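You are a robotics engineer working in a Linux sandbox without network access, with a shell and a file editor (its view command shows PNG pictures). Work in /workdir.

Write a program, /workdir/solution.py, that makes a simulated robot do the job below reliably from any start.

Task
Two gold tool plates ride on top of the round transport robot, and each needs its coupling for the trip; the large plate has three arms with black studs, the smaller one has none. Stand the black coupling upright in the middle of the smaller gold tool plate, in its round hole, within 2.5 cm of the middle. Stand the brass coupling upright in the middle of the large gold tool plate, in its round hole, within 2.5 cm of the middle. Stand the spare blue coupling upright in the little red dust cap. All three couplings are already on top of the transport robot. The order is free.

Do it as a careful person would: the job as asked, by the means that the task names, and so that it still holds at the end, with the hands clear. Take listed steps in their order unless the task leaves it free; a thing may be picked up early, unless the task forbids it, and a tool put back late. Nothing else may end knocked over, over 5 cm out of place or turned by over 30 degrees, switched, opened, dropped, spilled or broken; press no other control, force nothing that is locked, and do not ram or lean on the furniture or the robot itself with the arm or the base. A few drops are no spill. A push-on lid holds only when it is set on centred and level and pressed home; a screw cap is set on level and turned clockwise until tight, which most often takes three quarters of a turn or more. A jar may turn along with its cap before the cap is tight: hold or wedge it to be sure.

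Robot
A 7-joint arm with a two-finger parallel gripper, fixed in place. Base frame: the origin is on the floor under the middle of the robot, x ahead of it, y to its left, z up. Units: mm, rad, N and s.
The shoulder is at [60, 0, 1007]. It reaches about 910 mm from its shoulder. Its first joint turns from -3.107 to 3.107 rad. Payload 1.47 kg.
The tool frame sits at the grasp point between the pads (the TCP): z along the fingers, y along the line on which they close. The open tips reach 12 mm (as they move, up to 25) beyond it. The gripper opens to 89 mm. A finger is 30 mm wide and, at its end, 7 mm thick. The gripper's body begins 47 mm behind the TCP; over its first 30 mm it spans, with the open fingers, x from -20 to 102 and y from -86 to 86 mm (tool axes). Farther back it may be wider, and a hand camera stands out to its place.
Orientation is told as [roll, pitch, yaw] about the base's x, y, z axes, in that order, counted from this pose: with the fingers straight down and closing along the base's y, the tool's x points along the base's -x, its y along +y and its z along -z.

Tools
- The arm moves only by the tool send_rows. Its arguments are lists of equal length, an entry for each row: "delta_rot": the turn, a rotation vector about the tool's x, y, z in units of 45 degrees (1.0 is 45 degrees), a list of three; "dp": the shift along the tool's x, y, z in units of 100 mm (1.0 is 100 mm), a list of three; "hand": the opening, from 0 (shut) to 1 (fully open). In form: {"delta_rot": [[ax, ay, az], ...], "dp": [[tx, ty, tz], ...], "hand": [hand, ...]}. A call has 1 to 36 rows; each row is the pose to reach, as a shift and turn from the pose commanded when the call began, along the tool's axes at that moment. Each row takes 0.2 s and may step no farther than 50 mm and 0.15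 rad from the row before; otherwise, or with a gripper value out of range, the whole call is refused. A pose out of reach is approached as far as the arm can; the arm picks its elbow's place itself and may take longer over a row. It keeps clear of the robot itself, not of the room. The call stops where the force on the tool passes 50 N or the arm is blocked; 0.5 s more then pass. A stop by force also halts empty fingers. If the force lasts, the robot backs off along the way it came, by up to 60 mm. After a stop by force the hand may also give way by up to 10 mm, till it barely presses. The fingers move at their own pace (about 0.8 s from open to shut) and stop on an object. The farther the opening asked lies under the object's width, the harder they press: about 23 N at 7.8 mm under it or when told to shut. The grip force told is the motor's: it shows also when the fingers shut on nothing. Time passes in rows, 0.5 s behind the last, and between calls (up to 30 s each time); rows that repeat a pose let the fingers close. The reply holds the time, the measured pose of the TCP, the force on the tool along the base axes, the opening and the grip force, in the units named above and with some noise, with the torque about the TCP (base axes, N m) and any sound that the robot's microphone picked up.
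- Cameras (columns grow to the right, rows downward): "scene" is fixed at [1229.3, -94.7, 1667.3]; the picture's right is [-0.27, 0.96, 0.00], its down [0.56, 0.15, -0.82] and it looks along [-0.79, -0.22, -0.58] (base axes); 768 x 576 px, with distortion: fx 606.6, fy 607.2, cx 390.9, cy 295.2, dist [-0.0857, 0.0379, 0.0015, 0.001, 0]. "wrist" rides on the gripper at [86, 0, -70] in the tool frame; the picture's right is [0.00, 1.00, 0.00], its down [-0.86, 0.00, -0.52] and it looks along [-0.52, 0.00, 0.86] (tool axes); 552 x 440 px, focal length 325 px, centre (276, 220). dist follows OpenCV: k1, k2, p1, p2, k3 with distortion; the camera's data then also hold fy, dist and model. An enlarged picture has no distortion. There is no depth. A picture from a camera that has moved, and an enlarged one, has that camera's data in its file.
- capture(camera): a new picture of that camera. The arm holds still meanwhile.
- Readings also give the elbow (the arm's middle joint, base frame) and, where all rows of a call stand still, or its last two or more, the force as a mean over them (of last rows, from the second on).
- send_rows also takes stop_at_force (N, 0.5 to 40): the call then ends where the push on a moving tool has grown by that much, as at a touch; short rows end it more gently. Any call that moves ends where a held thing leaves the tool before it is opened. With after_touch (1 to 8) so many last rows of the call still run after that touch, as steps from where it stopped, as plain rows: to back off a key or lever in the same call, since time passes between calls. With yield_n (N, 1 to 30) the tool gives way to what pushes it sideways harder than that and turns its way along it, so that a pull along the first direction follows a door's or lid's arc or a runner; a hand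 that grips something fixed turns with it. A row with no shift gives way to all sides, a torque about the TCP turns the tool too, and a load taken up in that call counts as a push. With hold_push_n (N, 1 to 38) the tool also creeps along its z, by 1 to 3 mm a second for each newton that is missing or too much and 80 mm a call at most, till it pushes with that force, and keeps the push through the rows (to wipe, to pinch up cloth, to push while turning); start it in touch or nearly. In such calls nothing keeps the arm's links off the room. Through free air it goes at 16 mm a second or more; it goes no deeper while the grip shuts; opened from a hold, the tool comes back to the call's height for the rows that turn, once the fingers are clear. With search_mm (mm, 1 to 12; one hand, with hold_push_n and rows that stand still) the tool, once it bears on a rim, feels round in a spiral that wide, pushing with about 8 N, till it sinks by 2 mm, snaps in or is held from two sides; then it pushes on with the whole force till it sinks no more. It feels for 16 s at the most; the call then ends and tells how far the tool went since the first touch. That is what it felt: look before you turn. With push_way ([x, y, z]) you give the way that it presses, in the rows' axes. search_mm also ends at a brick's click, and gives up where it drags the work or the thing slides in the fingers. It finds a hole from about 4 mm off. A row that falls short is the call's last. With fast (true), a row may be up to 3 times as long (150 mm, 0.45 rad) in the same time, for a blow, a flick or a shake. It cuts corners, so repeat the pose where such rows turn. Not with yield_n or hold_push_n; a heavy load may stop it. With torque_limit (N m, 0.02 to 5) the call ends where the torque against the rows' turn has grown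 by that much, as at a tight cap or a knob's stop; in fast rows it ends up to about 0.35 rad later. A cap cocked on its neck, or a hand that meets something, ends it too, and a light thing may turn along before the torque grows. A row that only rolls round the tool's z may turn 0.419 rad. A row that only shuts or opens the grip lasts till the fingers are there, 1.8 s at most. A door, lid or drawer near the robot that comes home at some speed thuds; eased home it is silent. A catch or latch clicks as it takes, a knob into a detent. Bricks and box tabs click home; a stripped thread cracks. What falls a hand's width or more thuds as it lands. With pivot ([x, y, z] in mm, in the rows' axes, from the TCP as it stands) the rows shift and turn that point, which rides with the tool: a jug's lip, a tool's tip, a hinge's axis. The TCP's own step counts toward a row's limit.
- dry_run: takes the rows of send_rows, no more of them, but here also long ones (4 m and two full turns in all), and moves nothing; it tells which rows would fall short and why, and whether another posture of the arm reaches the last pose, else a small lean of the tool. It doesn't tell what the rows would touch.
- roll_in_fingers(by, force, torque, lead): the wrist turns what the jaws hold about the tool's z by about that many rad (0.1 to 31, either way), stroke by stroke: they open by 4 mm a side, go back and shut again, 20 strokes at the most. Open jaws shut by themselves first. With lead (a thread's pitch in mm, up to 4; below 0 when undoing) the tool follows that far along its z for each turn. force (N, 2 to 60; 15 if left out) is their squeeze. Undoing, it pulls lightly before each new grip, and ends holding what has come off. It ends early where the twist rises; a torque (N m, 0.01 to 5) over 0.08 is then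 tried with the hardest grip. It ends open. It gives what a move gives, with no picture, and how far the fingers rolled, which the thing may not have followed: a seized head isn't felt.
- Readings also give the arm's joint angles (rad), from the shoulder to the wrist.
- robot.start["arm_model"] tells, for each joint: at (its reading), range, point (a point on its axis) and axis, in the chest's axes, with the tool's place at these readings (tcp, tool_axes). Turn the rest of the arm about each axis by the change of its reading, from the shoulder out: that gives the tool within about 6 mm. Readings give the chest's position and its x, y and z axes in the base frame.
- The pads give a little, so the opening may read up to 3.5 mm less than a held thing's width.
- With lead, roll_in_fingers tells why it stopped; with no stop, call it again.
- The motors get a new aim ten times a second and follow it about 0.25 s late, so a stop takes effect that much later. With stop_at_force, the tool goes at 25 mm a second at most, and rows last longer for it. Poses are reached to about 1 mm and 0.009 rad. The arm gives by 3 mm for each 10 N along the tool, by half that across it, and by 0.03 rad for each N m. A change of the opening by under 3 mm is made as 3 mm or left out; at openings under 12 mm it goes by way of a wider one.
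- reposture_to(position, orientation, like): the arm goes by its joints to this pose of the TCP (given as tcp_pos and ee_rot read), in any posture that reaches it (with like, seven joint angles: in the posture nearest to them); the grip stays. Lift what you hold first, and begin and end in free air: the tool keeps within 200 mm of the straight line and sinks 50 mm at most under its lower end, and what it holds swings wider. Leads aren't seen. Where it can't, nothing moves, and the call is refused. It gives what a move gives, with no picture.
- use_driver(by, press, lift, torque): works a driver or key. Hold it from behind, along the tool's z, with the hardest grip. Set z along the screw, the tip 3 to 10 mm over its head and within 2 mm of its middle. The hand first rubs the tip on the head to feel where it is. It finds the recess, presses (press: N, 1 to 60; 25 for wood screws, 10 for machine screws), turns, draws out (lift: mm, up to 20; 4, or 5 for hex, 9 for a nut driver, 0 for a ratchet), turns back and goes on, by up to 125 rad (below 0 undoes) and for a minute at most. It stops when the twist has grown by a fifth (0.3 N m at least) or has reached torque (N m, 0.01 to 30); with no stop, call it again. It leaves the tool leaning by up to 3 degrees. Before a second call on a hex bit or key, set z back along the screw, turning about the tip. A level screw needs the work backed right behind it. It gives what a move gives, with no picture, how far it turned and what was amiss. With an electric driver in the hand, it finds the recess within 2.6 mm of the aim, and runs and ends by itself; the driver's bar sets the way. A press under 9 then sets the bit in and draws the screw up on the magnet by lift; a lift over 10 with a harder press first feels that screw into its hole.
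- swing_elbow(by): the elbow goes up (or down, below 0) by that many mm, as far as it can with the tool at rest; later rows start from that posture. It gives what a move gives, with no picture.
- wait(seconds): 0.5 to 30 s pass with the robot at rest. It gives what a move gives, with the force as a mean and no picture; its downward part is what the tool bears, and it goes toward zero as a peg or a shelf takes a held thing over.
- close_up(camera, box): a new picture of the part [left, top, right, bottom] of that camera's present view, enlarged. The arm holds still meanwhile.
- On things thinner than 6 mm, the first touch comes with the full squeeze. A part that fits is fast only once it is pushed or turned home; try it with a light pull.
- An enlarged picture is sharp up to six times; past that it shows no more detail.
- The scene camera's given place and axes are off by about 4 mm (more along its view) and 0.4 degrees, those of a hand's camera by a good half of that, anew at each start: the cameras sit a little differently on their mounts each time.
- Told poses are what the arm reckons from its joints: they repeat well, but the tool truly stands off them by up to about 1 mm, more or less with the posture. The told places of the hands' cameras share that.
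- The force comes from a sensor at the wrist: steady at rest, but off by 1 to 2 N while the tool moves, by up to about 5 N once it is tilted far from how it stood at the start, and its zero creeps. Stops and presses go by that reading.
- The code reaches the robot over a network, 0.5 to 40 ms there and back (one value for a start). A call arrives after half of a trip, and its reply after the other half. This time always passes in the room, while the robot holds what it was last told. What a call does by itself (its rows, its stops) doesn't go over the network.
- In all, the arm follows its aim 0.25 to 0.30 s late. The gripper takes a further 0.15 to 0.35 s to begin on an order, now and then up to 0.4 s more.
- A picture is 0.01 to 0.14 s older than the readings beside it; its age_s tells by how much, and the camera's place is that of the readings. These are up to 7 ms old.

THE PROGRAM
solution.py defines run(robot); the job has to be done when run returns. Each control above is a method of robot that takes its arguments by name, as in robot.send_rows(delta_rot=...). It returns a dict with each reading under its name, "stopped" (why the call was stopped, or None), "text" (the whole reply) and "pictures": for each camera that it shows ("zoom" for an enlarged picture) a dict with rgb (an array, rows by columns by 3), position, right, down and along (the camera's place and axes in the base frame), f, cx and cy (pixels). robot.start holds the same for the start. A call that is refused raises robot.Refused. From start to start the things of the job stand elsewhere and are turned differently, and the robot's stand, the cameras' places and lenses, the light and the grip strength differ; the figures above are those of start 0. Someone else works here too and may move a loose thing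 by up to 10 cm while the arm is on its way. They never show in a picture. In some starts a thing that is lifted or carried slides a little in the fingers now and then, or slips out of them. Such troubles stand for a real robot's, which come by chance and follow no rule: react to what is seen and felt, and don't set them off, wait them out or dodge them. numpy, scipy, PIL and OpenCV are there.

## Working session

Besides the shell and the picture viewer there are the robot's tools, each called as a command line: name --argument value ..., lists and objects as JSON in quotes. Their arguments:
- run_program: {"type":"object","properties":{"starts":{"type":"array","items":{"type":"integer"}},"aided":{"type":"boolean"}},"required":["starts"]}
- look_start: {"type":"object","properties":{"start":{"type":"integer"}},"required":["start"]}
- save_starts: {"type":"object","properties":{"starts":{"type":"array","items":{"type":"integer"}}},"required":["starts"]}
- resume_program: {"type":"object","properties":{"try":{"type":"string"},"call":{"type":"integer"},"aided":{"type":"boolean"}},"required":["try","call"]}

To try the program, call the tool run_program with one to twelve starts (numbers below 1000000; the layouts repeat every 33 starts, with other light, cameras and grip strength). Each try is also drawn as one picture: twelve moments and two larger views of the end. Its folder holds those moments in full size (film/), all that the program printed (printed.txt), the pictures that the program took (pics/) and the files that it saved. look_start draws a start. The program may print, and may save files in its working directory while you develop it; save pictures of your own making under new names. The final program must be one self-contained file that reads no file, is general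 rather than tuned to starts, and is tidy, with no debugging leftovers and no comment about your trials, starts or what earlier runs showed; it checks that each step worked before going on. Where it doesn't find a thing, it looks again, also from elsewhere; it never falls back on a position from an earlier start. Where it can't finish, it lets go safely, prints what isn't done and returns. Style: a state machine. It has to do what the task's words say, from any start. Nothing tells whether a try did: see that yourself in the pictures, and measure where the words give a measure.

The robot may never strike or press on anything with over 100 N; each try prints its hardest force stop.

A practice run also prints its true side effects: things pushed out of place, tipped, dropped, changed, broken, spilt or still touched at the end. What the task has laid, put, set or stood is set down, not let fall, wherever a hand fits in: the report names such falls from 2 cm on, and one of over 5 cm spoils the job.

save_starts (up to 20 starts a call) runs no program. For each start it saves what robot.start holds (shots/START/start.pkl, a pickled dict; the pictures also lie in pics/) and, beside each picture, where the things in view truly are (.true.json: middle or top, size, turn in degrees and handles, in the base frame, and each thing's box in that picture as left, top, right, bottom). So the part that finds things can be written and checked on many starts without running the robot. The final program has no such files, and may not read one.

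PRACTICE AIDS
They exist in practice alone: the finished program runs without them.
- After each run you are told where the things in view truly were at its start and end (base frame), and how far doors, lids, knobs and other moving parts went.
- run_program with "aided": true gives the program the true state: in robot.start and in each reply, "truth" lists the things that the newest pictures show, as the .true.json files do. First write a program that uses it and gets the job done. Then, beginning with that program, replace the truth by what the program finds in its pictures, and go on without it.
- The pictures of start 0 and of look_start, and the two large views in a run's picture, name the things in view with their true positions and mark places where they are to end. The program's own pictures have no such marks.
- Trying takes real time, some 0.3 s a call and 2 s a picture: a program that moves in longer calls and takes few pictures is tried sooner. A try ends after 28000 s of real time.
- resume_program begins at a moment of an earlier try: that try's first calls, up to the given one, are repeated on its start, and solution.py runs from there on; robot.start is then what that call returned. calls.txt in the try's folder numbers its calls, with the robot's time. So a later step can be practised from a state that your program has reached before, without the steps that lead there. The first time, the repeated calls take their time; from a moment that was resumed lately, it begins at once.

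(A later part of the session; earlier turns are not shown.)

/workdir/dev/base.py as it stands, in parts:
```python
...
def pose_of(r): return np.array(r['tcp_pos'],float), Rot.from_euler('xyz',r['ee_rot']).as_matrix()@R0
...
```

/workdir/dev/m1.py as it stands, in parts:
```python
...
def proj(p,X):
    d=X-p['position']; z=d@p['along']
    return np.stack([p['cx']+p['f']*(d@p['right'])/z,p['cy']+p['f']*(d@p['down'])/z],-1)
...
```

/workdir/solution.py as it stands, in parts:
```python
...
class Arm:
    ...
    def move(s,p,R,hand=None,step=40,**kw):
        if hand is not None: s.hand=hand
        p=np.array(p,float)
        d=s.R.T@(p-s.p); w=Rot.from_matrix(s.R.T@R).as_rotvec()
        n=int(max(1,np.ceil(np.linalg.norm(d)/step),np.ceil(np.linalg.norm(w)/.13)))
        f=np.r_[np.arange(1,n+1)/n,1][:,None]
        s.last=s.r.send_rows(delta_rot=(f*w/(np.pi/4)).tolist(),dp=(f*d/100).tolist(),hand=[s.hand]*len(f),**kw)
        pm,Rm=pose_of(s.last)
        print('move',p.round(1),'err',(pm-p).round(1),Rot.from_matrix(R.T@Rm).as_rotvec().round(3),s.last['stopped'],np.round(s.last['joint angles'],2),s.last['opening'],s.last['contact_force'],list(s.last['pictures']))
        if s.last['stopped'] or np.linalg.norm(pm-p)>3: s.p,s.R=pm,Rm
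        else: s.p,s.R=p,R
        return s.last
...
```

```bash
cd /workdir; grep -v -e chest -e "^elbow" -e "^joint" runs/005_start0/printed.txt | sed "s/{'name': 'black coupling', //; s/'size.*55.0\], //" | sed -n 8,62p | cut -c1-190; cat > dev/m4.py <<'E'
import sys; sys.path.insert(0,'dev')
import pickle,cv2,numpy as np
from base import *
from m1 import proj
o=pickle.load(open('runs/005_start0/ex2.pkl','rb'))
print([(i,x['tag']) for i,x in enumerate(o)])
def rect(i,kind,off):
    x=o[i]; p,R=pose_of(dict(tcp_pos=x['tcp'],ee_rot=x['rot'])); s=3
    zs=np.arange(-200*s,70*s)/s; ws=np.arange(-100*s,100*s)/s
    Z,W=np.meshgrid(zs,-ws)
    L=np.stack([W,0*W+off,Z],-1) if kind=='side' else np.stack([0*W+off,W,Z],-1)
    u=proj(x['pic'],p+L@R.T).astype(np.float32)
    im=cv2.remap(x['pic']['rgb'],u[...,0],u[...,1],1); im=(255*(im/255.)**.6).astype(np.uint8)
    for g in range(-180,61,20):
        k=(g+200)*s; im[:,k]=im[:,k]*.6+np.array([0,100,100]); cv2.putText(im,str(g),(k+2,12),0,.4,(255,0,0),1)
    for g in range(-80,81,20):
        k=(100-g)*s; im[k]=im[k]*.6+np.array([0,100,100]); cv2.putText(im,str(g),(2,k-2),0,.4,(255,0,0),1)
    return im
A=[rect(6,'side',0),rect(9,'top',0),rect(14,'top',0),rect(18,'top',0)]
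cv2.imwrite('v/a.jpg',np.vstack([np.hstack(A[:2]),np.hstack(A[2:])])[...,::-1])
ims=[cv2.resize(o[i]['pic']['rgb'],(552,440)) for i in (0,1,4,5,7,12)]
cv2.imwrite('v/b.jpg',np.vstack([np.hstack(ims[:3]),np.hstack(ims[3:])])[...,::-1])
E
python3 dev/m4.py
```

```text
move [ 524.4 -198.6 1163.2] err [0.5 0.3 0.1] [-0.004 -0.001 -0.004] None [-0.5  -0.46  0.09  2.33  0.09  0.4  -0.07] 52.8 [0.3, -0.2, -0.3] []
    above 'centre': [530.0, -201.0, 1067.0], 'yaw': -119.0, 'tilt': 0, 'foot_top_z': [1040.0, 1095.0]}
move [ 524.4 -198.6 1093.2] err [-0.1 -0.3 -0.1] [-0.001  0.001  0.002] None [-0.47 -0.41  0.08  2.5   0.11  0.18 -0.08] 52.8 [0.1, -0.3, -0.3] []
    at 'centre': [530.0, -201.0, 1067.0], 'yaw': -119.0, 'tilt': 0, 'foot_top_z': [1040.0, 1095.0]}
move [ 524.4 -198.6 1093.2] err [-0.1 -0.3  0. ] [0.002 0.001 0.   ] None [-0.47 -0.41  0.08  2.5   0.11  0.18 -0.08] 29.5 [0.0, -0.3, -0.3] []
time_s: 7.7
tcp_pos: [524.3, -198.9, 1093.2]
ee_rot: [-0.002, 0.871, 2.737]
contact_force: [0.0, -0.3, -0.3]
mean force: [0.0, -0.26, -0.3]
torque: [0.02, -0.04, 0.04]
opening: 29.5
finger_force: 22.4
    shut 'centre': [530.0, -201.0, 1067.0], 'yaw': -119.0, 'tilt': 0, 'foot_top_z': [1040.0, 1095.0]}
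    shut 'centre': [530.0, -201.0, 1067.0], 'yaw': -119.0, 'tilt': 0, 'foot_top_z': [1040.0, 1095.0]}
move [ 524.4 -198.6 1163.2] err [-0.2 -0.   0.2] [0.    0.001 0.002] None [-0.49 -0.46  0.08  2.33  0.09  0.4  -0.06] 29.5 [0.1, -0.3, -1.5] []
time_s: 8.8
tcp_pos: [524.2, -198.6, 1163.4]
ee_rot: [-0.002, 0.871, 2.735]
contact_force: [0.1, -0.3, -1.5]
torque: [0.03, -0.04, 0.03]
opening: 29.5
finger_force: 23.3
    lift 'centre': [530.0, -201.0, 1138.0], 'yaw': -119.0, 'tilt': 0, 'foot_top_z': [1110.0, 1165.0]}
    lift 'centre': [530.0, -201.0, 1138.0], 'yaw': -119.0, 'tilt': 0, 'foot_top_z': [1110.0, 1165.0]}
move [ 640. -330. 1250.] err [ 0.1 -0.1  0.3] [ 0.005 -0.001 -0.001] None [-1.2   0.11  0.85  1.64 -1.23  0.67  1.32] 29.3 [0.2, -0.6, -1.8] []
move [ 640. -330. 1250.] err [0.4 0.  0.1] [ 0.003  0.002 -0.002] None [-1.16  0.14  0.88  1.7  -1.7   0.84  2.33] 29.3 [0.4, -0.7, -1.6] []
    side 'centre': [657.0, -342.0, 1234.0], 'yaw': -170.0, 'tilt': 45, 'foot_top_z': [1200.0, 1268.0]}
    side 'centre': [657.0, -342.0, 1234.0], 'yaw': -170.0, 'tilt': 45, 'foot_top_z': [1200.0, 1268.0]}
    side 'centre': [657.0, -342.0, 1234.0], 'yaw': -170.0, 'tilt': 45, 'foot_top_z': [1200.0, 1268.0]}
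move [ 640. -330. 1250.] err [-0.3  0.   0.4] [ 0.001  0.    -0.002] None [-1.75  0.82  1.73  1.49 -0.66  0.75 -0.2 ] 29.3 [-0.2, -0.5, -0.9] []
move [ 640. -330. 1250.] err [ 0.2  1.4 -0.9] [-0.047  0.072  0.044] None [-0.94  0.86  1.32  0.37 -0.6   1.65 -0.67] 29.3 [0.1, 0.1, -0.7] []
    top 'centre': [640.0, -329.0, 1223.0], 'yaw': -82.0, 'tilt': 12, 'foot_top_z': [1192.0, 1254.0]}
repo [-0.4  -0.46 -0.    2.28  0.    0.45 -0.  ] 0 time_s: 20.9
tcp_pos: [524.1, -198.9, 1183.1]
ee_rot: [0.005, 0.867, 2.742]
contact_force: [0.1, -0.5, -1.1]
torque: [0.06, 0.02, 0.06]
opening: 29.3
finger_force: 23.0
    back 'centre': [529.0, -201.0, 1157.0], 'yaw': -124.0, 'tilt': 0, 'foot_top_z': [1130.0, 1185.0]}
move [ 524.4 -198.6 1103.2] err [ 0.  -0.3 -0.4] [-0.    -0.003 -0.004] None [-0.39 -0.42 -0.01  2.48 -0.01  0.22  0.  ] 29.3 [-0.1, -0.2, -1.1] []
move [ 524.4 -198.6 1087.2] err [ 0.4 -0.3  6.3] [ 0.     0.001 -0.003] stopped in row 6: the force on the tool changed by as much as was asked; the commanded pose now lies on the row's line
time_s: 23.9
tcp_pos: [524.8, -198.9, 1093.5]
ee_rot: [0.003, 0.871, 2.742]
contact_force: [-0.2, -0.3, 0.2]
torque: [0.06, -0.03, 0.05]
opening: 29.3
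finger_force: 22.9
stopped in row 6: the force on the tool changed by as much as was asked; the commanded pose now lies on the row's line, as far along as the tool got
    down 'centre': [530.0, -201.0, 1068.0], 'yaw': -124.0, 'tilt': 0, 'foot_top_z': [1040.0, 1095.0]}
move [ 524.8 -198.9 1093.5] err [ 0.   0.  -0.1] [0. 0. 0.] None [-0.39 -0.41 -0.01  2.5  -0.01  0.18  0.01] 44.8 [0.1, -0.4, -0.3] []
    open 'centre': [530.0, -201.0, 1067.0], 'yaw': -124.0, 'tilt': 0, 'foot_top_z': [1040.0, 1095.0]}
move [ 524.8 -198.9 1163.5] err [-0.5  0.5  0.7] [ 0.     0.001 -0.003] None [-0.39 -0.46 -0.01  2.33 -0.01  0.4   0.01] 44.8 [0.1, -0.3, -0.1] []
[(0, 'above'), (1, 'at'), (2, 'shut'), (3, 'shut'), (4, 'lift'), (5, 'lift'), (6, 'side'), (7, 'side'), (8, 'side'), (9, 'top'), (10, 'back'), (11, 'down'), (12, 'open'), (13, 'up'), (14, 'top'), (15, 'top'), (16, 'top'), (17, 'top'), (18, 'top'), (19, 'top')]
```

View /workdir/v/a.jpg

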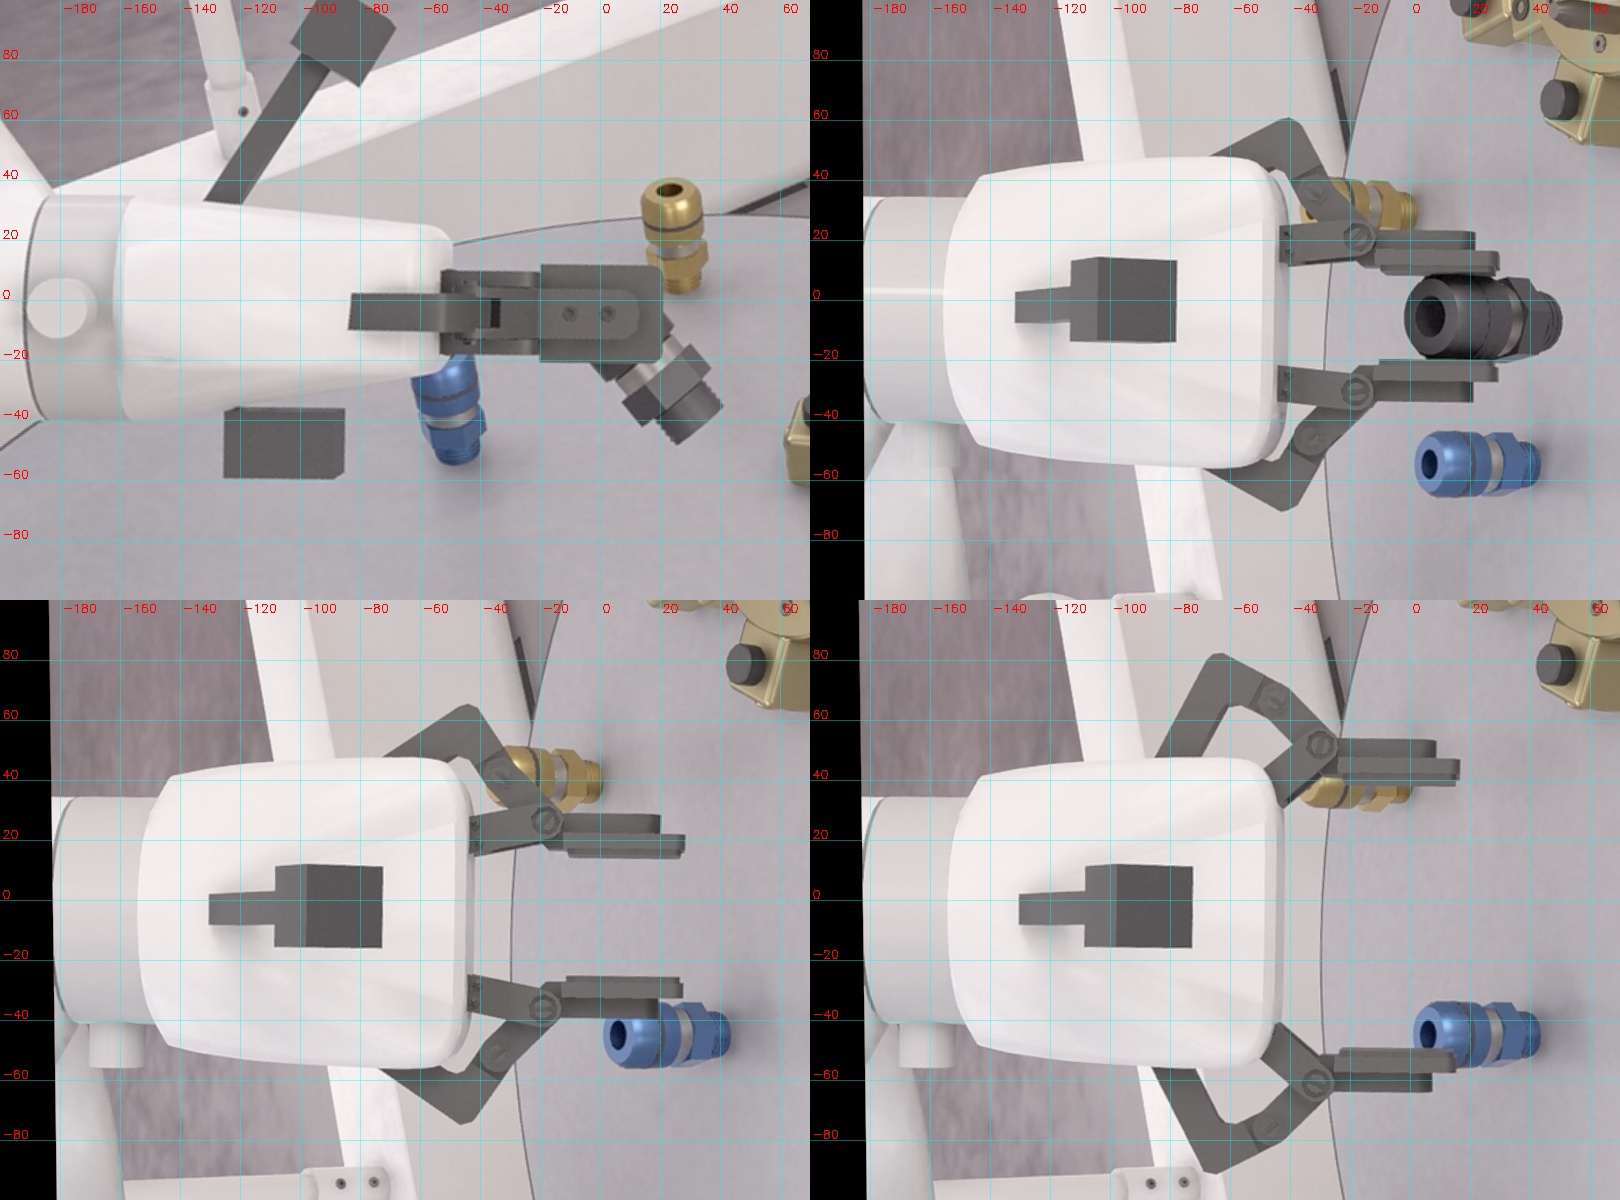

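View /workdir/v/b.jpg

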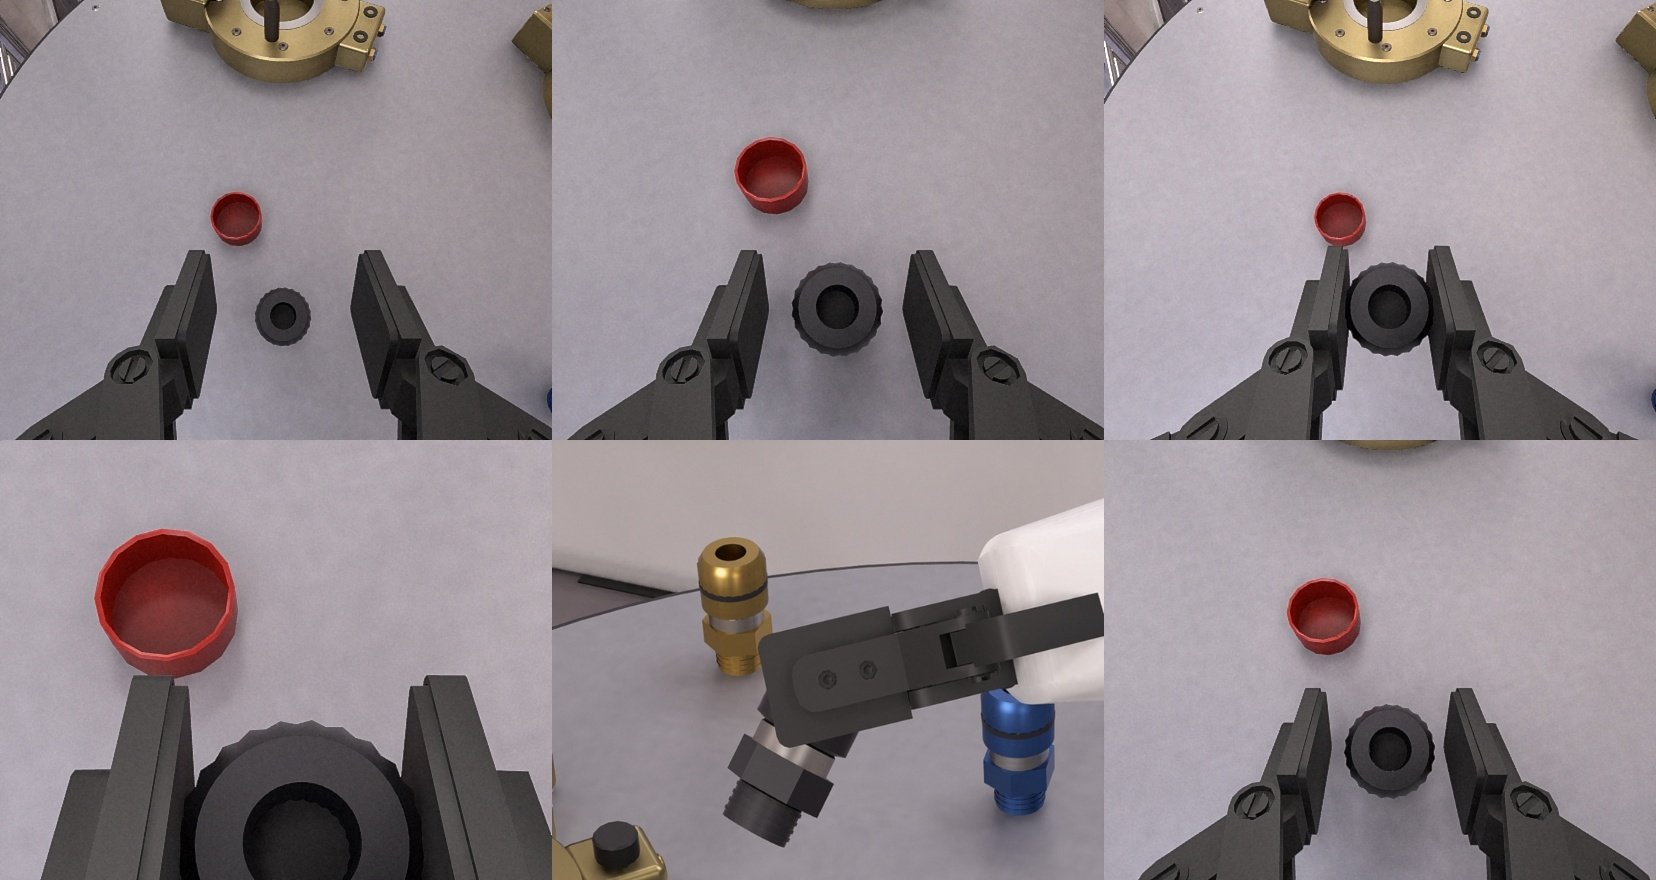

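```bash
cd /workdir; cat > dev/m5.py <<'E'
import sys; sys.path.insert(0,'dev')
from base import *
ims=[]
for s in range(33):
    d=pickle.load(open(f'shots/{s}/start.pkl','rb')); w=d['pictures']['wrist']; p,R=pose_of(d); sc=d['pictures']['scene']
    if s<12: print(s,(R.T@(w['position']-p)).round(1),(R.T@w['along']).round(3),w['f'],w['cx'],w['cy'],w.get('dist'),w['rgb'].shape,sc['rgb'].shape,sc.get('model'),sc.get('dist'),d['opening'])
    ims.append(cv2.resize(w['rgb'],None,fx=.5,fy=.5,interpolation=cv2.INTER_AREA))
print({(pickle.load(open(f'shots/{s}/start.pkl','rb'))['pictures']['scene'].get('model')) for s in range(33)})
cv2.imwrite('v/a.jpg',np.vstack([np.hstack(ims[k:k+6]) for k in (0,6,12)])[...,::-1])
def back(s,u,v,z):
    c=pickle.load(open(f'shots/{s}/start.pkl','rb'))['pictures']['scene']
    K=np.array([[c['f'],0,c['cx']],[0,c.get('fy',c['f']),c['cy']],[0,0,1]])
    x,y=cv2.undistortPoints(np.array([[[u,v]]],float),K,np.array(c.get('dist',np.zeros(5))))[0,0]
    r=c['along']+x*c['right']+y*c['down']; return (c['position']+r*(z-c['position'][2])/r[2]).round()
print('pole',back(0,636,318,740),back(18,175/.8,245/.8,740),back(7,(697-614)/.8,(1155-921)/.8,740),back(28,(1078-614)/.8,205/.8,740),back(23,(1800-1229)/.8,(820-461)/.8,740),back(24,200/.8,(1137-921)/.8,740))
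E
python3 dev/m5.py
```

```text
0 [ 85.   -0.5 -70.3] [-0.517  0.002  0.856] 324.7 276.0 220.0 None (440, 552, 3) (576, 768, 3) radial [-0.0857  0.0379  0.0015  0.001   0.    ] 88.8
1 [ 86.2   0.4 -70.3] [-0.517  0.002  0.856] 324.7 276.0 220.0 None (440, 552, 3) (576, 768, 3) radial [-0.0857  0.0379  0.0015  0.001   0.    ] 88.9
2 [ 85.1   0.2 -70.5] [-0.518  0.001  0.856] 324.7 276.0 220.0 None (440, 552, 3) (576, 768, 3) radial [-0.0857  0.0379  0.0015  0.001   0.    ] 88.8
3 [ 85.3  -0.8 -70.6] [-0.517  0.     0.856] 324.7 276.0 220.0 None (440, 552, 3) (576, 768, 3) radial [-0.0857  0.0379  0.0015  0.001   0.    ] 88.8
4 [ 85.9   0.4 -70.6] [-0.517  0.002  0.856] 324.7 276.0 220.0 None (440, 552, 3) (576, 768, 3) radial [-0.0857  0.0379  0.0015  0.001   0.    ] 88.8
5 [ 85.2  -0.4 -70.5] [-0.517  0.001  0.856] 324.7 276.0 220.0 None (440, 552, 3) (576, 768, 3) radial [-0.0857  0.0379  0.0015  0.001   0.    ] 88.7
6 [ 84.6  -0.1 -70.3] [-0.516  0.     0.856] 324.7 276.0 220.0 None (440, 552, 3) (576, 768, 3) radial [-0.0857  0.0379  0.0015  0.001   0.    ] 88.8
7 [ 85.8   0.6 -70.5] [-0.517 -0.001  0.856] 324.7 276.0 220.0 None (440, 552, 3) (576, 768, 3) radial [-0.0857  0.0379  0.0015  0.001   0.    ] 88.9
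8 [ 85.3   0.  -70. ] [-0.517 -0.001  0.856] 324.7 276.0 220.0 None (440, 552, 3) (576, 768, 3) radial [-0.0857  0.0379  0.0015  0.001   0.    ] 88.8
9 [ 85.4   0.5 -70.3] [-0.518 -0.     0.855] 324.7 276.0 220.0 None (440, 552, 3) (576, 768, 3) radial [-0.0857  0.0379  0.0015  0.001   0.    ] 88.9
10 [ 84.8  -0.3 -70.5] [-0.516 -0.001  0.856] 324.7 276.0 220.0 None (440, 552, 3) (576, 768, 3) radial [-0.0857  0.0379  0.0015  0.001   0.    ] 88.7
11 [ 85.9  -0.8 -70.4] [-0.517  0.     0.856] 324.7 276.0 220.0 None (440, 552, 3) (576, 768, 3) radial [-0.0857  0.0379  0.0015  0.001   0.    ] 88.8
{'radial'}
pole [-108.  181.  740.] [-89. 173. 740.] [-84. 186. 740.] [-108.  176.  740.] [-87. 181. 740.] [-80. 158. 740.]
```

View /workdir/v/a.jpg

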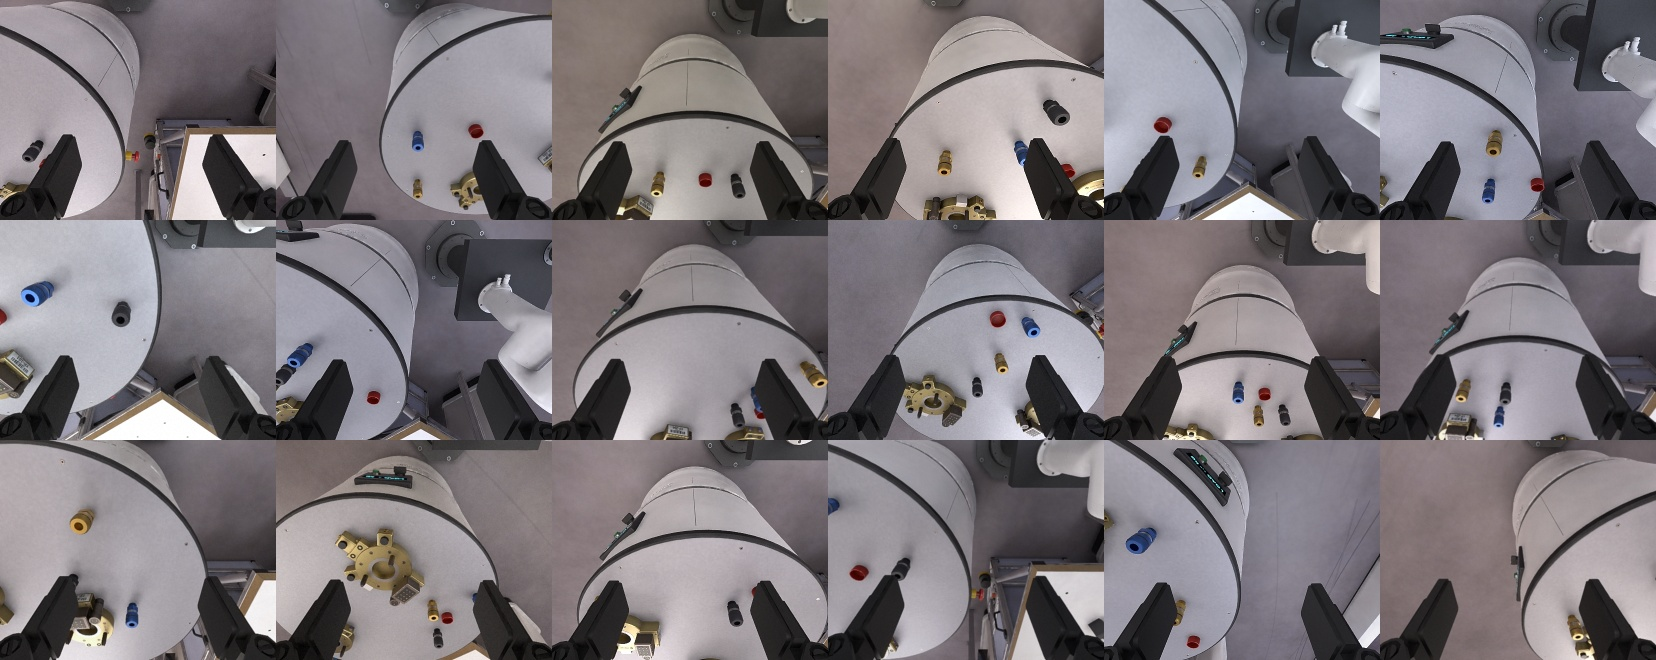

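```bash
cd /workdir; mkdir -p src; cat > src/a_shapes.py <<'E'
"""Stand three couplings in two tool plates and a dust cap on the transport robot."""
from dataclasses import dataclass, replace
from functools import lru_cache

import cv2
import numpy as np
from scipy import ndimage, optimize
from scipy.spatial import ConvexHull
from scipy.spatial.transform import Rotation

# Lengths are in mm and angles in rad.
UP = np.array([0.0, 0.0, 1.0])
DECK = 1040.0                    # height of the transport robot's top
DECK_RADIUS = 370.0
JOBS = {"black": "small plate", "brass": "large plate", "blue": "cap"}
SEAT = {"small plate": 11.0, "large plate": 11.0, "cap": 4.0}      # floor over the deck
GREY, GOLD, DARK, BLUE, RED, ANY = range(6)                        # paints


def unit(v):
    return v / np.linalg.norm(v)


def wrap(angle):
    return (angle + np.pi) % (2 * np.pi) - np.pi


def turn(rotvec):
    return cv2.Rodrigues(np.asarray(rotvec, float))[0]


# ---------------------------------------------------------------- shapes

class Solid:
    """The convex hull of some corners, in one paint."""

    def __init__(self, corners, paint):
        self.corners = np.asarray(corners, float)
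        self.paint = paint
        self.hull = ConvexHull(self.corners)
        self.planes = np.unique(self.hull.equations.round(5), axis=0)

    def distance(self, points):
        """A lower bound of each point's distance, negative inside."""
        return (points @ self.planes[:, :3].T + self.planes[:, 3]).max(axis=1)

    def skin(self, spacing):
        """Points spread over the surface."""
        points = []
        for a, b, c in self.corners[self.hull.simplices]:
            n = int(max(np.linalg.norm([a - b, b - c, c - a], axis=1)) / spacing) + 1
            i, j = np.triu_indices(n + 1)
            points.append(a + np.outer(i / n, b - a) + np.outer((n - j) / n, c - a))
        points = np.vstack(points)
        return points[np.unique((points / (0.6 * spacing)).round(), axis=0, return_index=True)[1]]


def drum(paint, radius, low, high, at=(0, 0), top_radius=None, sides=20):
    angles = np.arange(sides) * 2 * np.pi / sides
    rings = ((radius, low), (top_radius or radius, high))
    return Solid([(at[0] + r * np.cos(a), at[1] + r * np.sin(a), z)
                  for r, z in rings for a in angles], paint)


def block(paint, xs, ys, zs, yaw=0.0):
    corners = np.array([(x, y, z) for x in xs for y in ys for z in zs], float)
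    return Solid(corners @ turn(yaw * UP).T, paint)


def coupling_shape(paint):
    """Origin under the middle of the foot: thread, hexagon, neck, nut and its chamfer."""
    return [drum(paint, 10.5, 0, 11), drum(paint, 14.3, 11, 22), drum(ANY, 12, 22, 28),
            drum(paint, 15, 28, 48), drum(paint, 15, 48, 55, top_radius=12.2)]


def plate_shape(with_arms):
    """Origin under the middle of the hole, x towards the connector block."""
    solids = [drum(GOLD, 67, 0, 27.5, sides=40),
              drum(GREY, 36.5, 27, 27.7, sides=32), drum(GOLD, 28, 27, 27.9, sides=32),
              block(GOLD, (-85.5, -60), (-27, 27), (0, 26)),
              block(GOLD, (57, 103), (-35, 35), (0, 25)),
              block(DARK, (51, 91.5), (-29.5, 29.5), (25, 60)),
              drum(DARK, 12, 20, 56, at=(71.5, -42), sides=12)]
    for pin in ((-22, -44), (-8.5, 44)):
        solids += [drum(DARK, 6.5, 27, 52, at=pin, sides=10),
                   drum(DARK, 6.5, 52, 61, at=pin, top_radius=3.5, sides=10)]
    if with_arms:
        solids.append(block(GREY, (-15, 15), (-80, -64), (0, 28)))
        for yaw, root, end in ((np.pi, 85, 119), (2.182, 64, 98), (-2.182, 64, 98)):
            stud = (end - 15) * np.array([np.cos(yaw), np.sin(yaw)])
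            solids += [block(GOLD, (root, end), (-15.5, 15.5), (0, 26), yaw),
                       drum(DARK, 8.5, 26, 35, at=stud, sides=12)]
    return solids


SHAPES = {"black": coupling_shape(DARK), "brass": coupling_shape(GOLD),
          "blue": coupling_shape(BLUE), "cap": [drum(RED, 18, 0, 18)],
          "small plate": plate_shape(False), "large plate": plate_shape(True)}


@dataclass(frozen=True)
class Thing:
    """A named shape at a pose."""
    name: str
    pos: np.ndarray
    rot: np.ndarray

    @property
    def axis(self):
        return self.rot[:, 2]

    @property
    def lean(self):
        return np.arccos(np.clip(self.rot[2, 2], -1, 1))

    def point(self, height):
        return self.pos + height * self.axis

    def distance(self, points):
        local = (points - self.pos) @ self.rot
        local = local[np.linalg.norm(local[:, :2], axis=1) < 160]
        return min(s.distance(local).min() for s in SHAPES[self.name]) if len(local) else np.inf


def standing(name, xy, yaw=0.0, height=0.0):
    return Thing(name, np.array([xy[0], xy[1], DECK + height]), turn(yaw * UP))


def finger_tip(opening):
    """How far the tips reach beyond the TCP; the linkage draws them back as it opens."""
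    return np.interp(opening, [0, 30, 45, 55, 70, 89], [24.5, 24.5, 23.5, 22, 18.5, 12])


@lru_cache(maxsize=None)
def hand_shape(opening):
    """The hand in the tool frame: pads first, then links, body, wrist and camera."""
    half, tip = opening / 2, finger_tip(opening)
    bend = np.interp(opening, [0, 30, 45, 89], [56, 66, 71, 87]), tip - np.interp(opening, [0, 89], [63, 78])
    solids = [block(DARK, (-16, 16), (s * half, s * (half + 7)), (tip - 40, tip)) for s in (-1, 1)]
    for s in (-1, 1):
        def link(width, *outline):
            return Solid([(x, s * y, z) for x in (-width, width) for y, z in outline], DARK)
        solids += [block(DARK, (-8, 8), (s * (half + 7), s * (half + 13)), (tip - 42, tip - 8)),
                   link(14, (half + 2, tip - 40), (half + 15, tip - 40), (half + 16, tip - 50),
                        (32, -52), (16, -52)),
                   link(7, (half + 14, tip - 42), (bend[0], bend[1] + 3), (bend[0], bend[1] - 3),
                        (50, -86), (half + 8, tip - 52))]
    solids += [Solid([(sx * x, sy * y, z) for sx in (-1, 1) for sy in (-1, 1)
                      for x, y, z in ((21, 44, -47), (24, 52, -56), (38, 46, -160))], GREY),
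               block(DARK, (-57, -30), (-18, 18), (-124, -82)),
               drum(GREY, 46, -260, -160, sides=12),
               block(DARK, (72, 106), (-15, 15), (-104, -70))]
    return solids


@lru_cache(maxsize=None)
def hand_skin(opening):
    return np.vstack([s.skin(5.0 if i < 8 else 8.0) for i, s in enumerate(hand_shape(opening))])


E
cat > src/c_arm.py <<'E'
# ---------------------------------------------------------------- arm

SHOULDER = np.array([60.0, 0.0, 1007.0])
TOOL_DOWN = np.diag([-1.0, 1.0, -1.0])
WRIST_BACK, WRIST_SIDE, ARM_LENGTH = 247.0, 76.0, 649.0
FULL_OPENING = 89.0


def tool_axes(heading, tilt):
    """Fingers leaning from straight down towards `heading`, closing level, camera on top."""
    return turn(heading * UP) @ turn([0, -tilt, 0]) @ np.diag([1.0, -1.0, -1.0])


def bearing(pos):
    return np.arctan2(pos[1] - SHOULDER[1], pos[0] - SHOULDER[0])


def radius(pos):
    return np.hypot(pos[0] - SHOULDER[0], pos[1] - SHOULDER[1])


def around(angle, distance, height):
    return np.array([SHOULDER[0] + distance * np.cos(angle),
                     SHOULDER[1] + distance * np.sin(angle), height])


def spare_reach(pos, rot):
    """How much farther the arm could stretch than this pose needs."""
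    span = pos - WRIST_BACK * rot[:, 2] - SHOULDER
    along = span @ rot[:, 2]
    return ARM_LENGTH - np.hypot(along, np.linalg.norm(span - along * rot[:, 2]) - WRIST_SIDE)


class Arm:
    """Moves the tool and keeps track of its commanded pose."""

    def __init__(self, robot):
        self.robot = robot
        self.reading = robot.start
        self.pos, self.rot = self.measured()
        self.opening = FULL_OPENING

    def measured(self):
        rot = Rotation.from_euler("xyz", self.reading["ee_rot"]).as_matrix() @ TOOL_DOWN
        return np.array(self.reading["tcp_pos"], float), rot

    @property
    def gap(self):
        return self.reading["opening"]

    def is_at(self, pos, rot, within=2.0):
        here, axes = self.measured()
        twist = Rotation.from_matrix(rot.T @ axes).magnitude()
        return np.linalg.norm(here - pos) < within and twist < 0.008 * within

    def follow(self, poses, **options):
        """Send the poses as rows; True if the last one was reached without a stop."""
        for first in range(0, len(poses), 36):
            rows = poses[first:first + 36]
            self.reading = self.robot.send_rows(
                dp=[(self.rot.T @ (p - self.pos) / 100).tolist() for p, _ in rows],
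                delta_rot=[(Rotation.from_matrix(self.rot.T @ r).as_rotvec() / (np.pi / 4)).tolist()
                           for _, r in rows],
                hand=[self.opening / FULL_OPENING] * len(rows), **options)
            self.pos, self.rot = rows[-1]
            if self.reading["stopped"] or not self.is_at(self.pos, self.rot):
                self.pos, self.rot = self.measured()
                if self.reading["stopped"] or not self.is_at(*rows[-1], within=6.0):
                    return False
        return True

    def trace(self, path, step, **options):
        """Follow path(0..1) with a soft start and end, in rows of `step` at most."""
        probe = [path(t) for t in np.linspace(0, 1, 21)]
        need = max(max(np.linalg.norm(p - q) / step, Rotation.from_matrix(r.T @ s).magnitude() / 0.1)
                   for (p, r), (q, s) in zip(probe, probe[1:]))
        count = int(np.ceil(20 * need))
        speeds = np.r_[0.4, np.ones(count - 1), 0.6] if count > 1 else np.ones(1)
        return self.follow([path(t) for t in np.cumsum(speeds) / speeds.sum()], **options)

    def shift(self, pos, rot=None, step=25.0, **options):
        """Go in a straight line."""
        start, axes = self.pos, self.rot
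        twist = np.zeros(3) if rot is None else Rotation.from_matrix(rot @ axes.T).as_rotvec()
        return self.trace(lambda t: (start + t * (pos - start), turn(t * twist) @ axes), step, **options)

    def sweep(self, pos, rot, step=35.0):
        """Go in an arc about the shoulder, which keeps the arm in its upright plane."""
        for _ in range(2):
            start, axes = self.pos, self.rot
            swing = wrap(bearing(pos) - bearing(start))
            twist = Rotation.from_matrix(turn(-swing * UP) @ rot @ axes.T).as_rotvec()

            def path(t):
                return (around(bearing(start) + t * swing,
                               (1 - t) * radius(start) + t * radius(pos),
                               (1 - t) * start[2] + t * pos[2]),
                        turn(t * swing * UP) @ turn(t * twist) @ axes)
            done = self.trace(path, step)
            if self.reading["stopped"] or (done and self.is_at(pos, rot)):
                break
        return done

    def grip(self, opening):
        self.opening = opening
        self.follow([(self.pos, self.rot)] * 2)

    def repose(self, pos, rot):
        """Go by the joints into the posture with the elbow up; True if that was possible."""
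        like = [float(bearing(pos)), -0.2, 0.0, 1.7, 0.0, 1.0, 0.0]
        try:
            self.reading = self.robot.reposture_to(
                position=pos.tolist(), like=like,
                orientation=Rotation.from_matrix(rot @ TOOL_DOWN).as_euler("xyz").tolist())
        except self.robot.Refused:
            return False
        self.pos, self.rot = (pos, rot) if self.is_at(pos, rot) else self.measured()
        return not self.reading["stopped"]


# ---------------------------------------------------------------- grasp planning

PICK_OPENING, FREE_OPENING = 46, 39
CARRY_HEIGHT = DECK + 80.0       # of the foot: over pins, blocks and seated couplings
ENOUGH_ROOM = 10.0


def nominal_hold(name, tilt):
    """A coupling in the tool frame, its nut across the pads with the tool leaning by `tilt`."""
    rot = tool_axes(0.0, tilt).T
    lowest_contact = np.array([-13.0 * min(1.0, tilt / 0.7), 0.0, 22.0])
    return Thing(name, lowest_contact - 33.0 * rot[:, 2], rot)


def hold_tilt(hold):
    """The tool's lean at which the held coupling is upright."""
    return np.arctan2(hold.axis[0], -hold.axis[2])


def tool_pose(hold, foot, heading):
    """The tool pose that has the held coupling upright with its foot at `foot`."""
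    rot = tool_axes(heading, hold_tilt(hold))
    return foot - rot @ hold.pos, rot


def clearance(pos, rot, opening, obstacles):
    points = pos + hand_skin(opening) @ rot.T
    points = points[points[:, 2] < DECK + 85]
    return min([points[:, 2].min(initial=np.inf) - DECK + 4] + [o.distance(points) for o in obstacles])


def best_heading(hold, foot, opening, obstacles):
    """(merit, room, heading) of the roomiest way to come down on `foot`, or None out of reach."""
    best = None
    for side in sorted(np.radians(np.arange(-80, 81, 5)), key=abs):
        if best and best[0] >= ENOUGH_ROOM - 4 * abs(side):
            break
        pos, rot = tool_pose(hold, foot, bearing(foot) + side)
        if spare_reach(pos + (CARRY_HEIGHT - foot[2]) * UP, rot) < 6:
            continue
        room = min(clearance(pos, rot, opening, obstacles), ENOUGH_ROOM)
        if best is None or room - 4 * abs(side) > best[0]:
            best = room - 4 * abs(side), room, bearing(foot) + side
    return best


def best_tilt(name, foot, goal, obstacles):
    """(merit, tilt) of the best grasp that serves both the pick and the place, or None."""
    best = None
    for tilt in np.radians(np.arange(25, 71, 5)):
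        hold = nominal_hold(name, tilt)
        cost = 4 * tilt
        if best and best[0] >= ENOUGH_ROOM - cost:
            break
        if spare_reach(*tool_pose(hold, np.r_[goal[:2], CARRY_HEIGHT], bearing(goal))) < 15:
            cost += 4
        place = best_heading(hold, goal, FREE_OPENING, obstacles)
        pick = place and best_heading(hold, foot, PICK_OPENING, obstacles)
        if pick and (best is None or min(pick[0], place[0]) - cost > best[0]):
            best = min(pick[0], place[0]) - cost, tilt
    return best


E
cat > dev/truth.py <<'E'
NAMES={'black coupling':'black','brass coupling':'brass','blue coupling':'blue','dust cap':'cap','tool plate':'small plate','large tool plate':'large plate'}
def from_truth(truth):
    W={}
    for t in truth or []:
        n=NAMES.get(t['name'])
        if not n: continue
        c=np.array(t.get('centre',t.get('top')),float); yaw=np.radians(t['yaw'])
        if n=='small plate': W[n]=standing(n,c[:2]+(turn(yaw*UP)@[-8.7,-.5,0])[:2],yaw)
        elif n=='large plate': W[n]=standing(n,c[:2]+(turn(yaw*UP)@[9.5,-.3,0])[:2],yaw)
        elif n=='cap': W[n]=standing(n,c[:2])
        else: W[n]=Thing(n,c-27.5*UP,np.eye(3))
    return W
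E
cat > dev/plan_test.py <<'E'
import json,time
for s in range(33):
    W=from_truth(json.load(open(f'shots/{s}/pics/000_scene.true.json'))['things']); t0=time.time(); line=f'{s}: '
    for n,g in JOBS.items():
        obs=[w for k,w in W.items() if k!=n]; goal=W[g].pos+SEAT[g]*UP
        m,t=best_tilt(n,W[n].pos,goal,obs); h=nominal_hold(n,t)
        a=best_heading(h,W[n].pos,PICK_OPENING,obs); b=best_heading(h,goal,FREE_OPENING,obs)
        line+=f'{n} t{np.degrees(t):.0f} pick {a[1]:.0f}@{np.degrees(a[2]-bearing(W[n].pos)):.0f} put {b[1]:.0f}@{np.degrees(b[2]-bearing(goal)):.0f} | '
    print(line,round(time.time()-t0,1))
E
cat src/a_shapes.py src/c_arm.py dev/truth.py dev/plan_test.py > /tmp/t.py; python3 /tmp/t.py
```

```text
0: black t45 pick 10@0 put 10@-5 | brass t40 pick 10@0 put 10@0 | blue t25 pick 10@0 put 10@0 |  0.1
1: black t45 pick 10@0 put 9@-15 | brass t35 pick 10@0 put 9@0 | blue t25 pick 10@0 put 10@0 |  0.5
2: black t45 pick 10@0 put 10@0 | brass t55 pick 10@0 put 9@-20 | blue t25 pick 10@0 put 10@0 |  0.4
3: black t50 pick 10@0 put 10@-10 | brass t35 pick 10@0 put 10@0 | blue t25 pick 10@0 put 10@0 |  0.1
4: black t50 pick 10@15 put 9@0 | brass t40 pick 10@0 put 9@-10 | blue t25 pick 10@5 put 10@0 |  1.2
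5: black t45 pick 10@0 put 10@10 | brass t60 pick 10@0 put 10@-5 | blue t25 pick 10@0 put 10@0 |  0.1
6: black t55 pick 10@0 put 9@-10 | brass t55 pick 10@0 put 10@0 | blue t25 pick 10@0 put 10@0 |  0.3
7: black t30 pick 10@20 put 10@0 | brass t50 pick 10@25 put 10@20 | blue t25 pick 10@0 put 10@0 |  1.0
8: black t30 pick 10@0 put 9@-15 | brass t50 pick 10@0 put 9@0 | blue t25 pick 10@0 put 10@0 |  0.5
9: black t45 pick 10@0 put 10@0 | brass t25 pick 10@0 put 10@-15 | blue t25 pick 10@0 put 10@0 |  0.1
10: black t30 pick 10@0 put 10@0 | brass t50 pick 10@0 put 10@0 | blue t25 pick 10@0 put 10@0 |  0.0
11: black t35 pick 10@0 put 9@0 | brass t45 pick 10@0 put 9@-10 | blue t25 pick 10@0 put 10@0 |  0.4
12: black t25 pick 10@0 put 10@-25 | brass t40 pick 10@0 put 10@5 | blue t25 pick 10@0 put 10@0 |  0.2
13: black t50 pick 10@0 put 6@5 | brass t25 pick 10@0 put 10@0 | blue t25 pick 10@0 put 10@0 |  0.3
14: black t45 pick 10@0 put 10@0 | brass t30 pick 10@0 put 10@10 | blue t25 pick 10@0 put 10@0 |  0.1
15: black t55 pick 10@0 put 10@15 | brass t50 pick 10@0 put 10@0 | blue t25 pick 10@0 put 10@0 |  0.2
16: black t50 pick 10@0 put 6@5 | brass t25 pick 10@0 put 10@-5 | blue t30 pick 10@0 put 10@0 |  0.3
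17: black t45 pick 10@0 put 7@-5 | brass t30 pick 10@0 put 10@0 | blue t25 pick 10@0 put 10@0 |  0.3
18: black t50 pick 10@0 put 9@10 | brass t25 pick 10@0 put 10@15 | blue t40 pick 10@0 put 10@0 |  0.5
19: black t25 pick 10@0 put 10@-15 | brass t50 pick 10@0 put 9@0 | blue t25 pick 10@0 put 10@0 |  0.3
20: black t40 pick 10@0 put 10@0 | brass t45 pick 10@0 put 10@0 | blue t25 pick 10@0 put 10@0 |  0.0
21: black t55 pick 10@0 put 10@-5 | brass t50 pick 10@0 put 9@0 | blue t25 pick 10@0 put 10@0 |  0.6
22: black t50 pick 10@0 put 10@15 | brass t45 pick 10@0 put 9@-10 | blue t25 pick 10@0 put 10@0 |  0.4
23: black t30 pick 10@0 put 9@0 | brass t40 pick 10@0 put 9@0 | blue t25 pick 10@0 put 10@0 |  0.3
24: black t30 pick 10@0 put 10@0 | brass t25 pick 10@0 put 10@25 | blue t25 pick 10@0 put 10@0 |  0.2
25: black t35 pick 10@0 put 9@0 | brass t25 pick 10@0 put 10@10 | blue t25 pick 10@0 put 10@0 |  0.1
26: black t55 pick 10@0 put 10@5 | brass t25 pick 10@0 put 10@0 | blue t25 pick 10@0 put 10@0 |  0.2
27: black t40 pick 10@0 put 10@0 | brass t50 pick 10@0 put 9@-25 | blue t25 pick 10@0 put 10@0 |  0.5
28: black t55 pick 10@0 put 10@15 | brass t25 pick 10@0 put 10@0 | blue t25 pick 10@0 put 10@0 |  0.4
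29: black t35 pick 10@0 put 10@0 | brass t25 pick 10@0 put 10@30 | blue t25 pick 10@0 put 10@0 |  0.3
30: black t25 pick 10@0 put 9@-10 | brass t25 pick 10@0 put 9@0 | blue t25 pick 10@0 put 10@0 |  0.4
31: black t50 pick 10@0 put 9@-15 | brass t55 pick 10@-20 put 10@10 | blue t25 pick 10@0 put 10@0 |  1.0
32: black t50 pick 10@0 put 9@0 | brass t35 pick 10@0 put 10@-15 | blue t25 pick 10@0 put 10@0 |  0.7
```

```bash
cd /workdir; cat > dev/proto.py <<'E'
import pickle
def run(robot):
    arm=Arm(robot); W=from_truth(robot.start['truth']); out=[]; raw={}
    def look(tag,cam='wrist',name=None):
        r=robot.capture(camera=cam); pic=r['pictures'][cam]
        out.append(dict(tag=tag,cam=cam,pic=pic,truth=r['truth'],opening=arm.gap,pos=arm.pos,rot=arm.rot,name=name))
        N=from_truth(r['truth'])
        for t in r['truth']:
            if t['name'] in NAMES: raw[NAMES[t['name']]]=t
        for k in N:
            if k!=name and k in W and np.linalg.norm((N[k].pos-W[k].pos)[:2])>3: print('  MOVED',tag,k,W[k].pos.round(),N[k].pos.round(),raw[k].get('tilt'))
        W.update(N)
        if name:
            t=raw[name]; print(f"  {tag} t={arm.reading['time_s']} in tool",(arm.rot.T@(np.array(t['centre'])-arm.pos)).round(1),t['centre'],'tilt',t['tilt'],'gap',arm.gap,arm.reading['finger_force'],'F',arm.reading['contact_force'],'q',np.round(arm.reading['joint angles'],1),'elb',arm.reading['elbow'][2],arm.reading['stopped'] or '',[l for l in arm.reading['text'].split('\n')[10:] if 'chest' not in l])
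    mid=np.mean([w.pos for w in W.values()],axis=0); b=bearing(mid)
    print(arm.repose(around(b,radius(mid)-170,1290),tool_axes(b,.9)))
    look('over'); look('over','scene')
    for n,g in JOBS.items():
        for attempt in range(2):
            obs=[w for k,w in W.items() if k!=n]; goal=W[g].pos+SEAT[g]*UP
            m,t=best_tilt(n,W[n].pos,goal,obs); h=nominal_hold(n,t); foot=np.r_[W[n].pos[:2],DECK]
            a=best_heading(h,foot,PICK_OPENING,obs); p,R=tool_pose(h,foot,a[2])
            arm.opening=PICK_OPENING; print(n,'tilt',np.degrees(t).round(),arm.sweep(p+80*UP,R)); look('hover',name=n)
            if np.linalg.norm((W[n].pos-foot)[:2])<3: break
        arm.shift(p+30*UP); look('near',name=n)
        if np.linalg.norm((W[n].pos-foot)[:2])>3: print('LATE MOVE'); arm.shift(p+80*UP); continue
        arm.shift(p,stop_at_force=4); look('at',name=n)
        arm.grip(0); look('shut',name=n)
        arm.shift(p+15*UP,step=10); look('lift15',name=n)
        arm.shift(p+80*UP,step=20); look('lifted',name=n); look('lifted','scene')
        if arm.gap<20: print('LOST'); continue
        for attempt in range(2):
            obs=[w for k,w in W.items() if k!=n]; goal=W[g].pos+SEAT[g]*UP
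            a=best_heading(h,goal,FREE_OPENING,obs); p,R=tool_pose(h,goal,a[2]); up=(CARRY_HEIGHT-goal[2])*UP
            arm.sweep(p+up-60*np.array([np.cos(a[2]),np.sin(a[2]),0]),R,step=25); look('standoff',name=n)
            if arm.gap<20 or np.linalg.norm((W[g].pos-goal)[:2])<3: break
        if arm.gap<20: print('LOST'); look('lost','scene'); continue
        arm.shift(p+up); look('above',name=n); look('above','scene')
        if arm.gap<20: print('LOST'); continue
        if np.linalg.norm((W[g].pos-goal)[:2])>3: print('LATE GOAL MOVE'); goal=W[g].pos+SEAT[g]*UP; p,R=tool_pose(h,goal,a[2]); arm.shift(p+up)
        arm.shift(p+25*UP,stop_at_force=4); look('low',name=n)
        arm.shift(p-6*UP,step=3,stop_at_force=3); print('  touch',(arm.pos-p).round(1)); look('down',name=n)
        arm.grip(FREE_OPENING); look('open',name=n); arm.shift(p+up); look('left',name=n)
        print('  RESULT',n,(W[n].pos-goal).round(1),raw[n]['tilt'])
    arm.opening=89; arm.sweep(around(b,radius(mid)-170,1290),tool_axes(b,.9)); look('end'); look('end','scene')
    pickle.dump(out,open('data.pkl','wb'))
E
cat src/a_shapes.py src/c_arm.py dev/truth.py dev/proto.py > solution.py
```

```text
(no output)
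```

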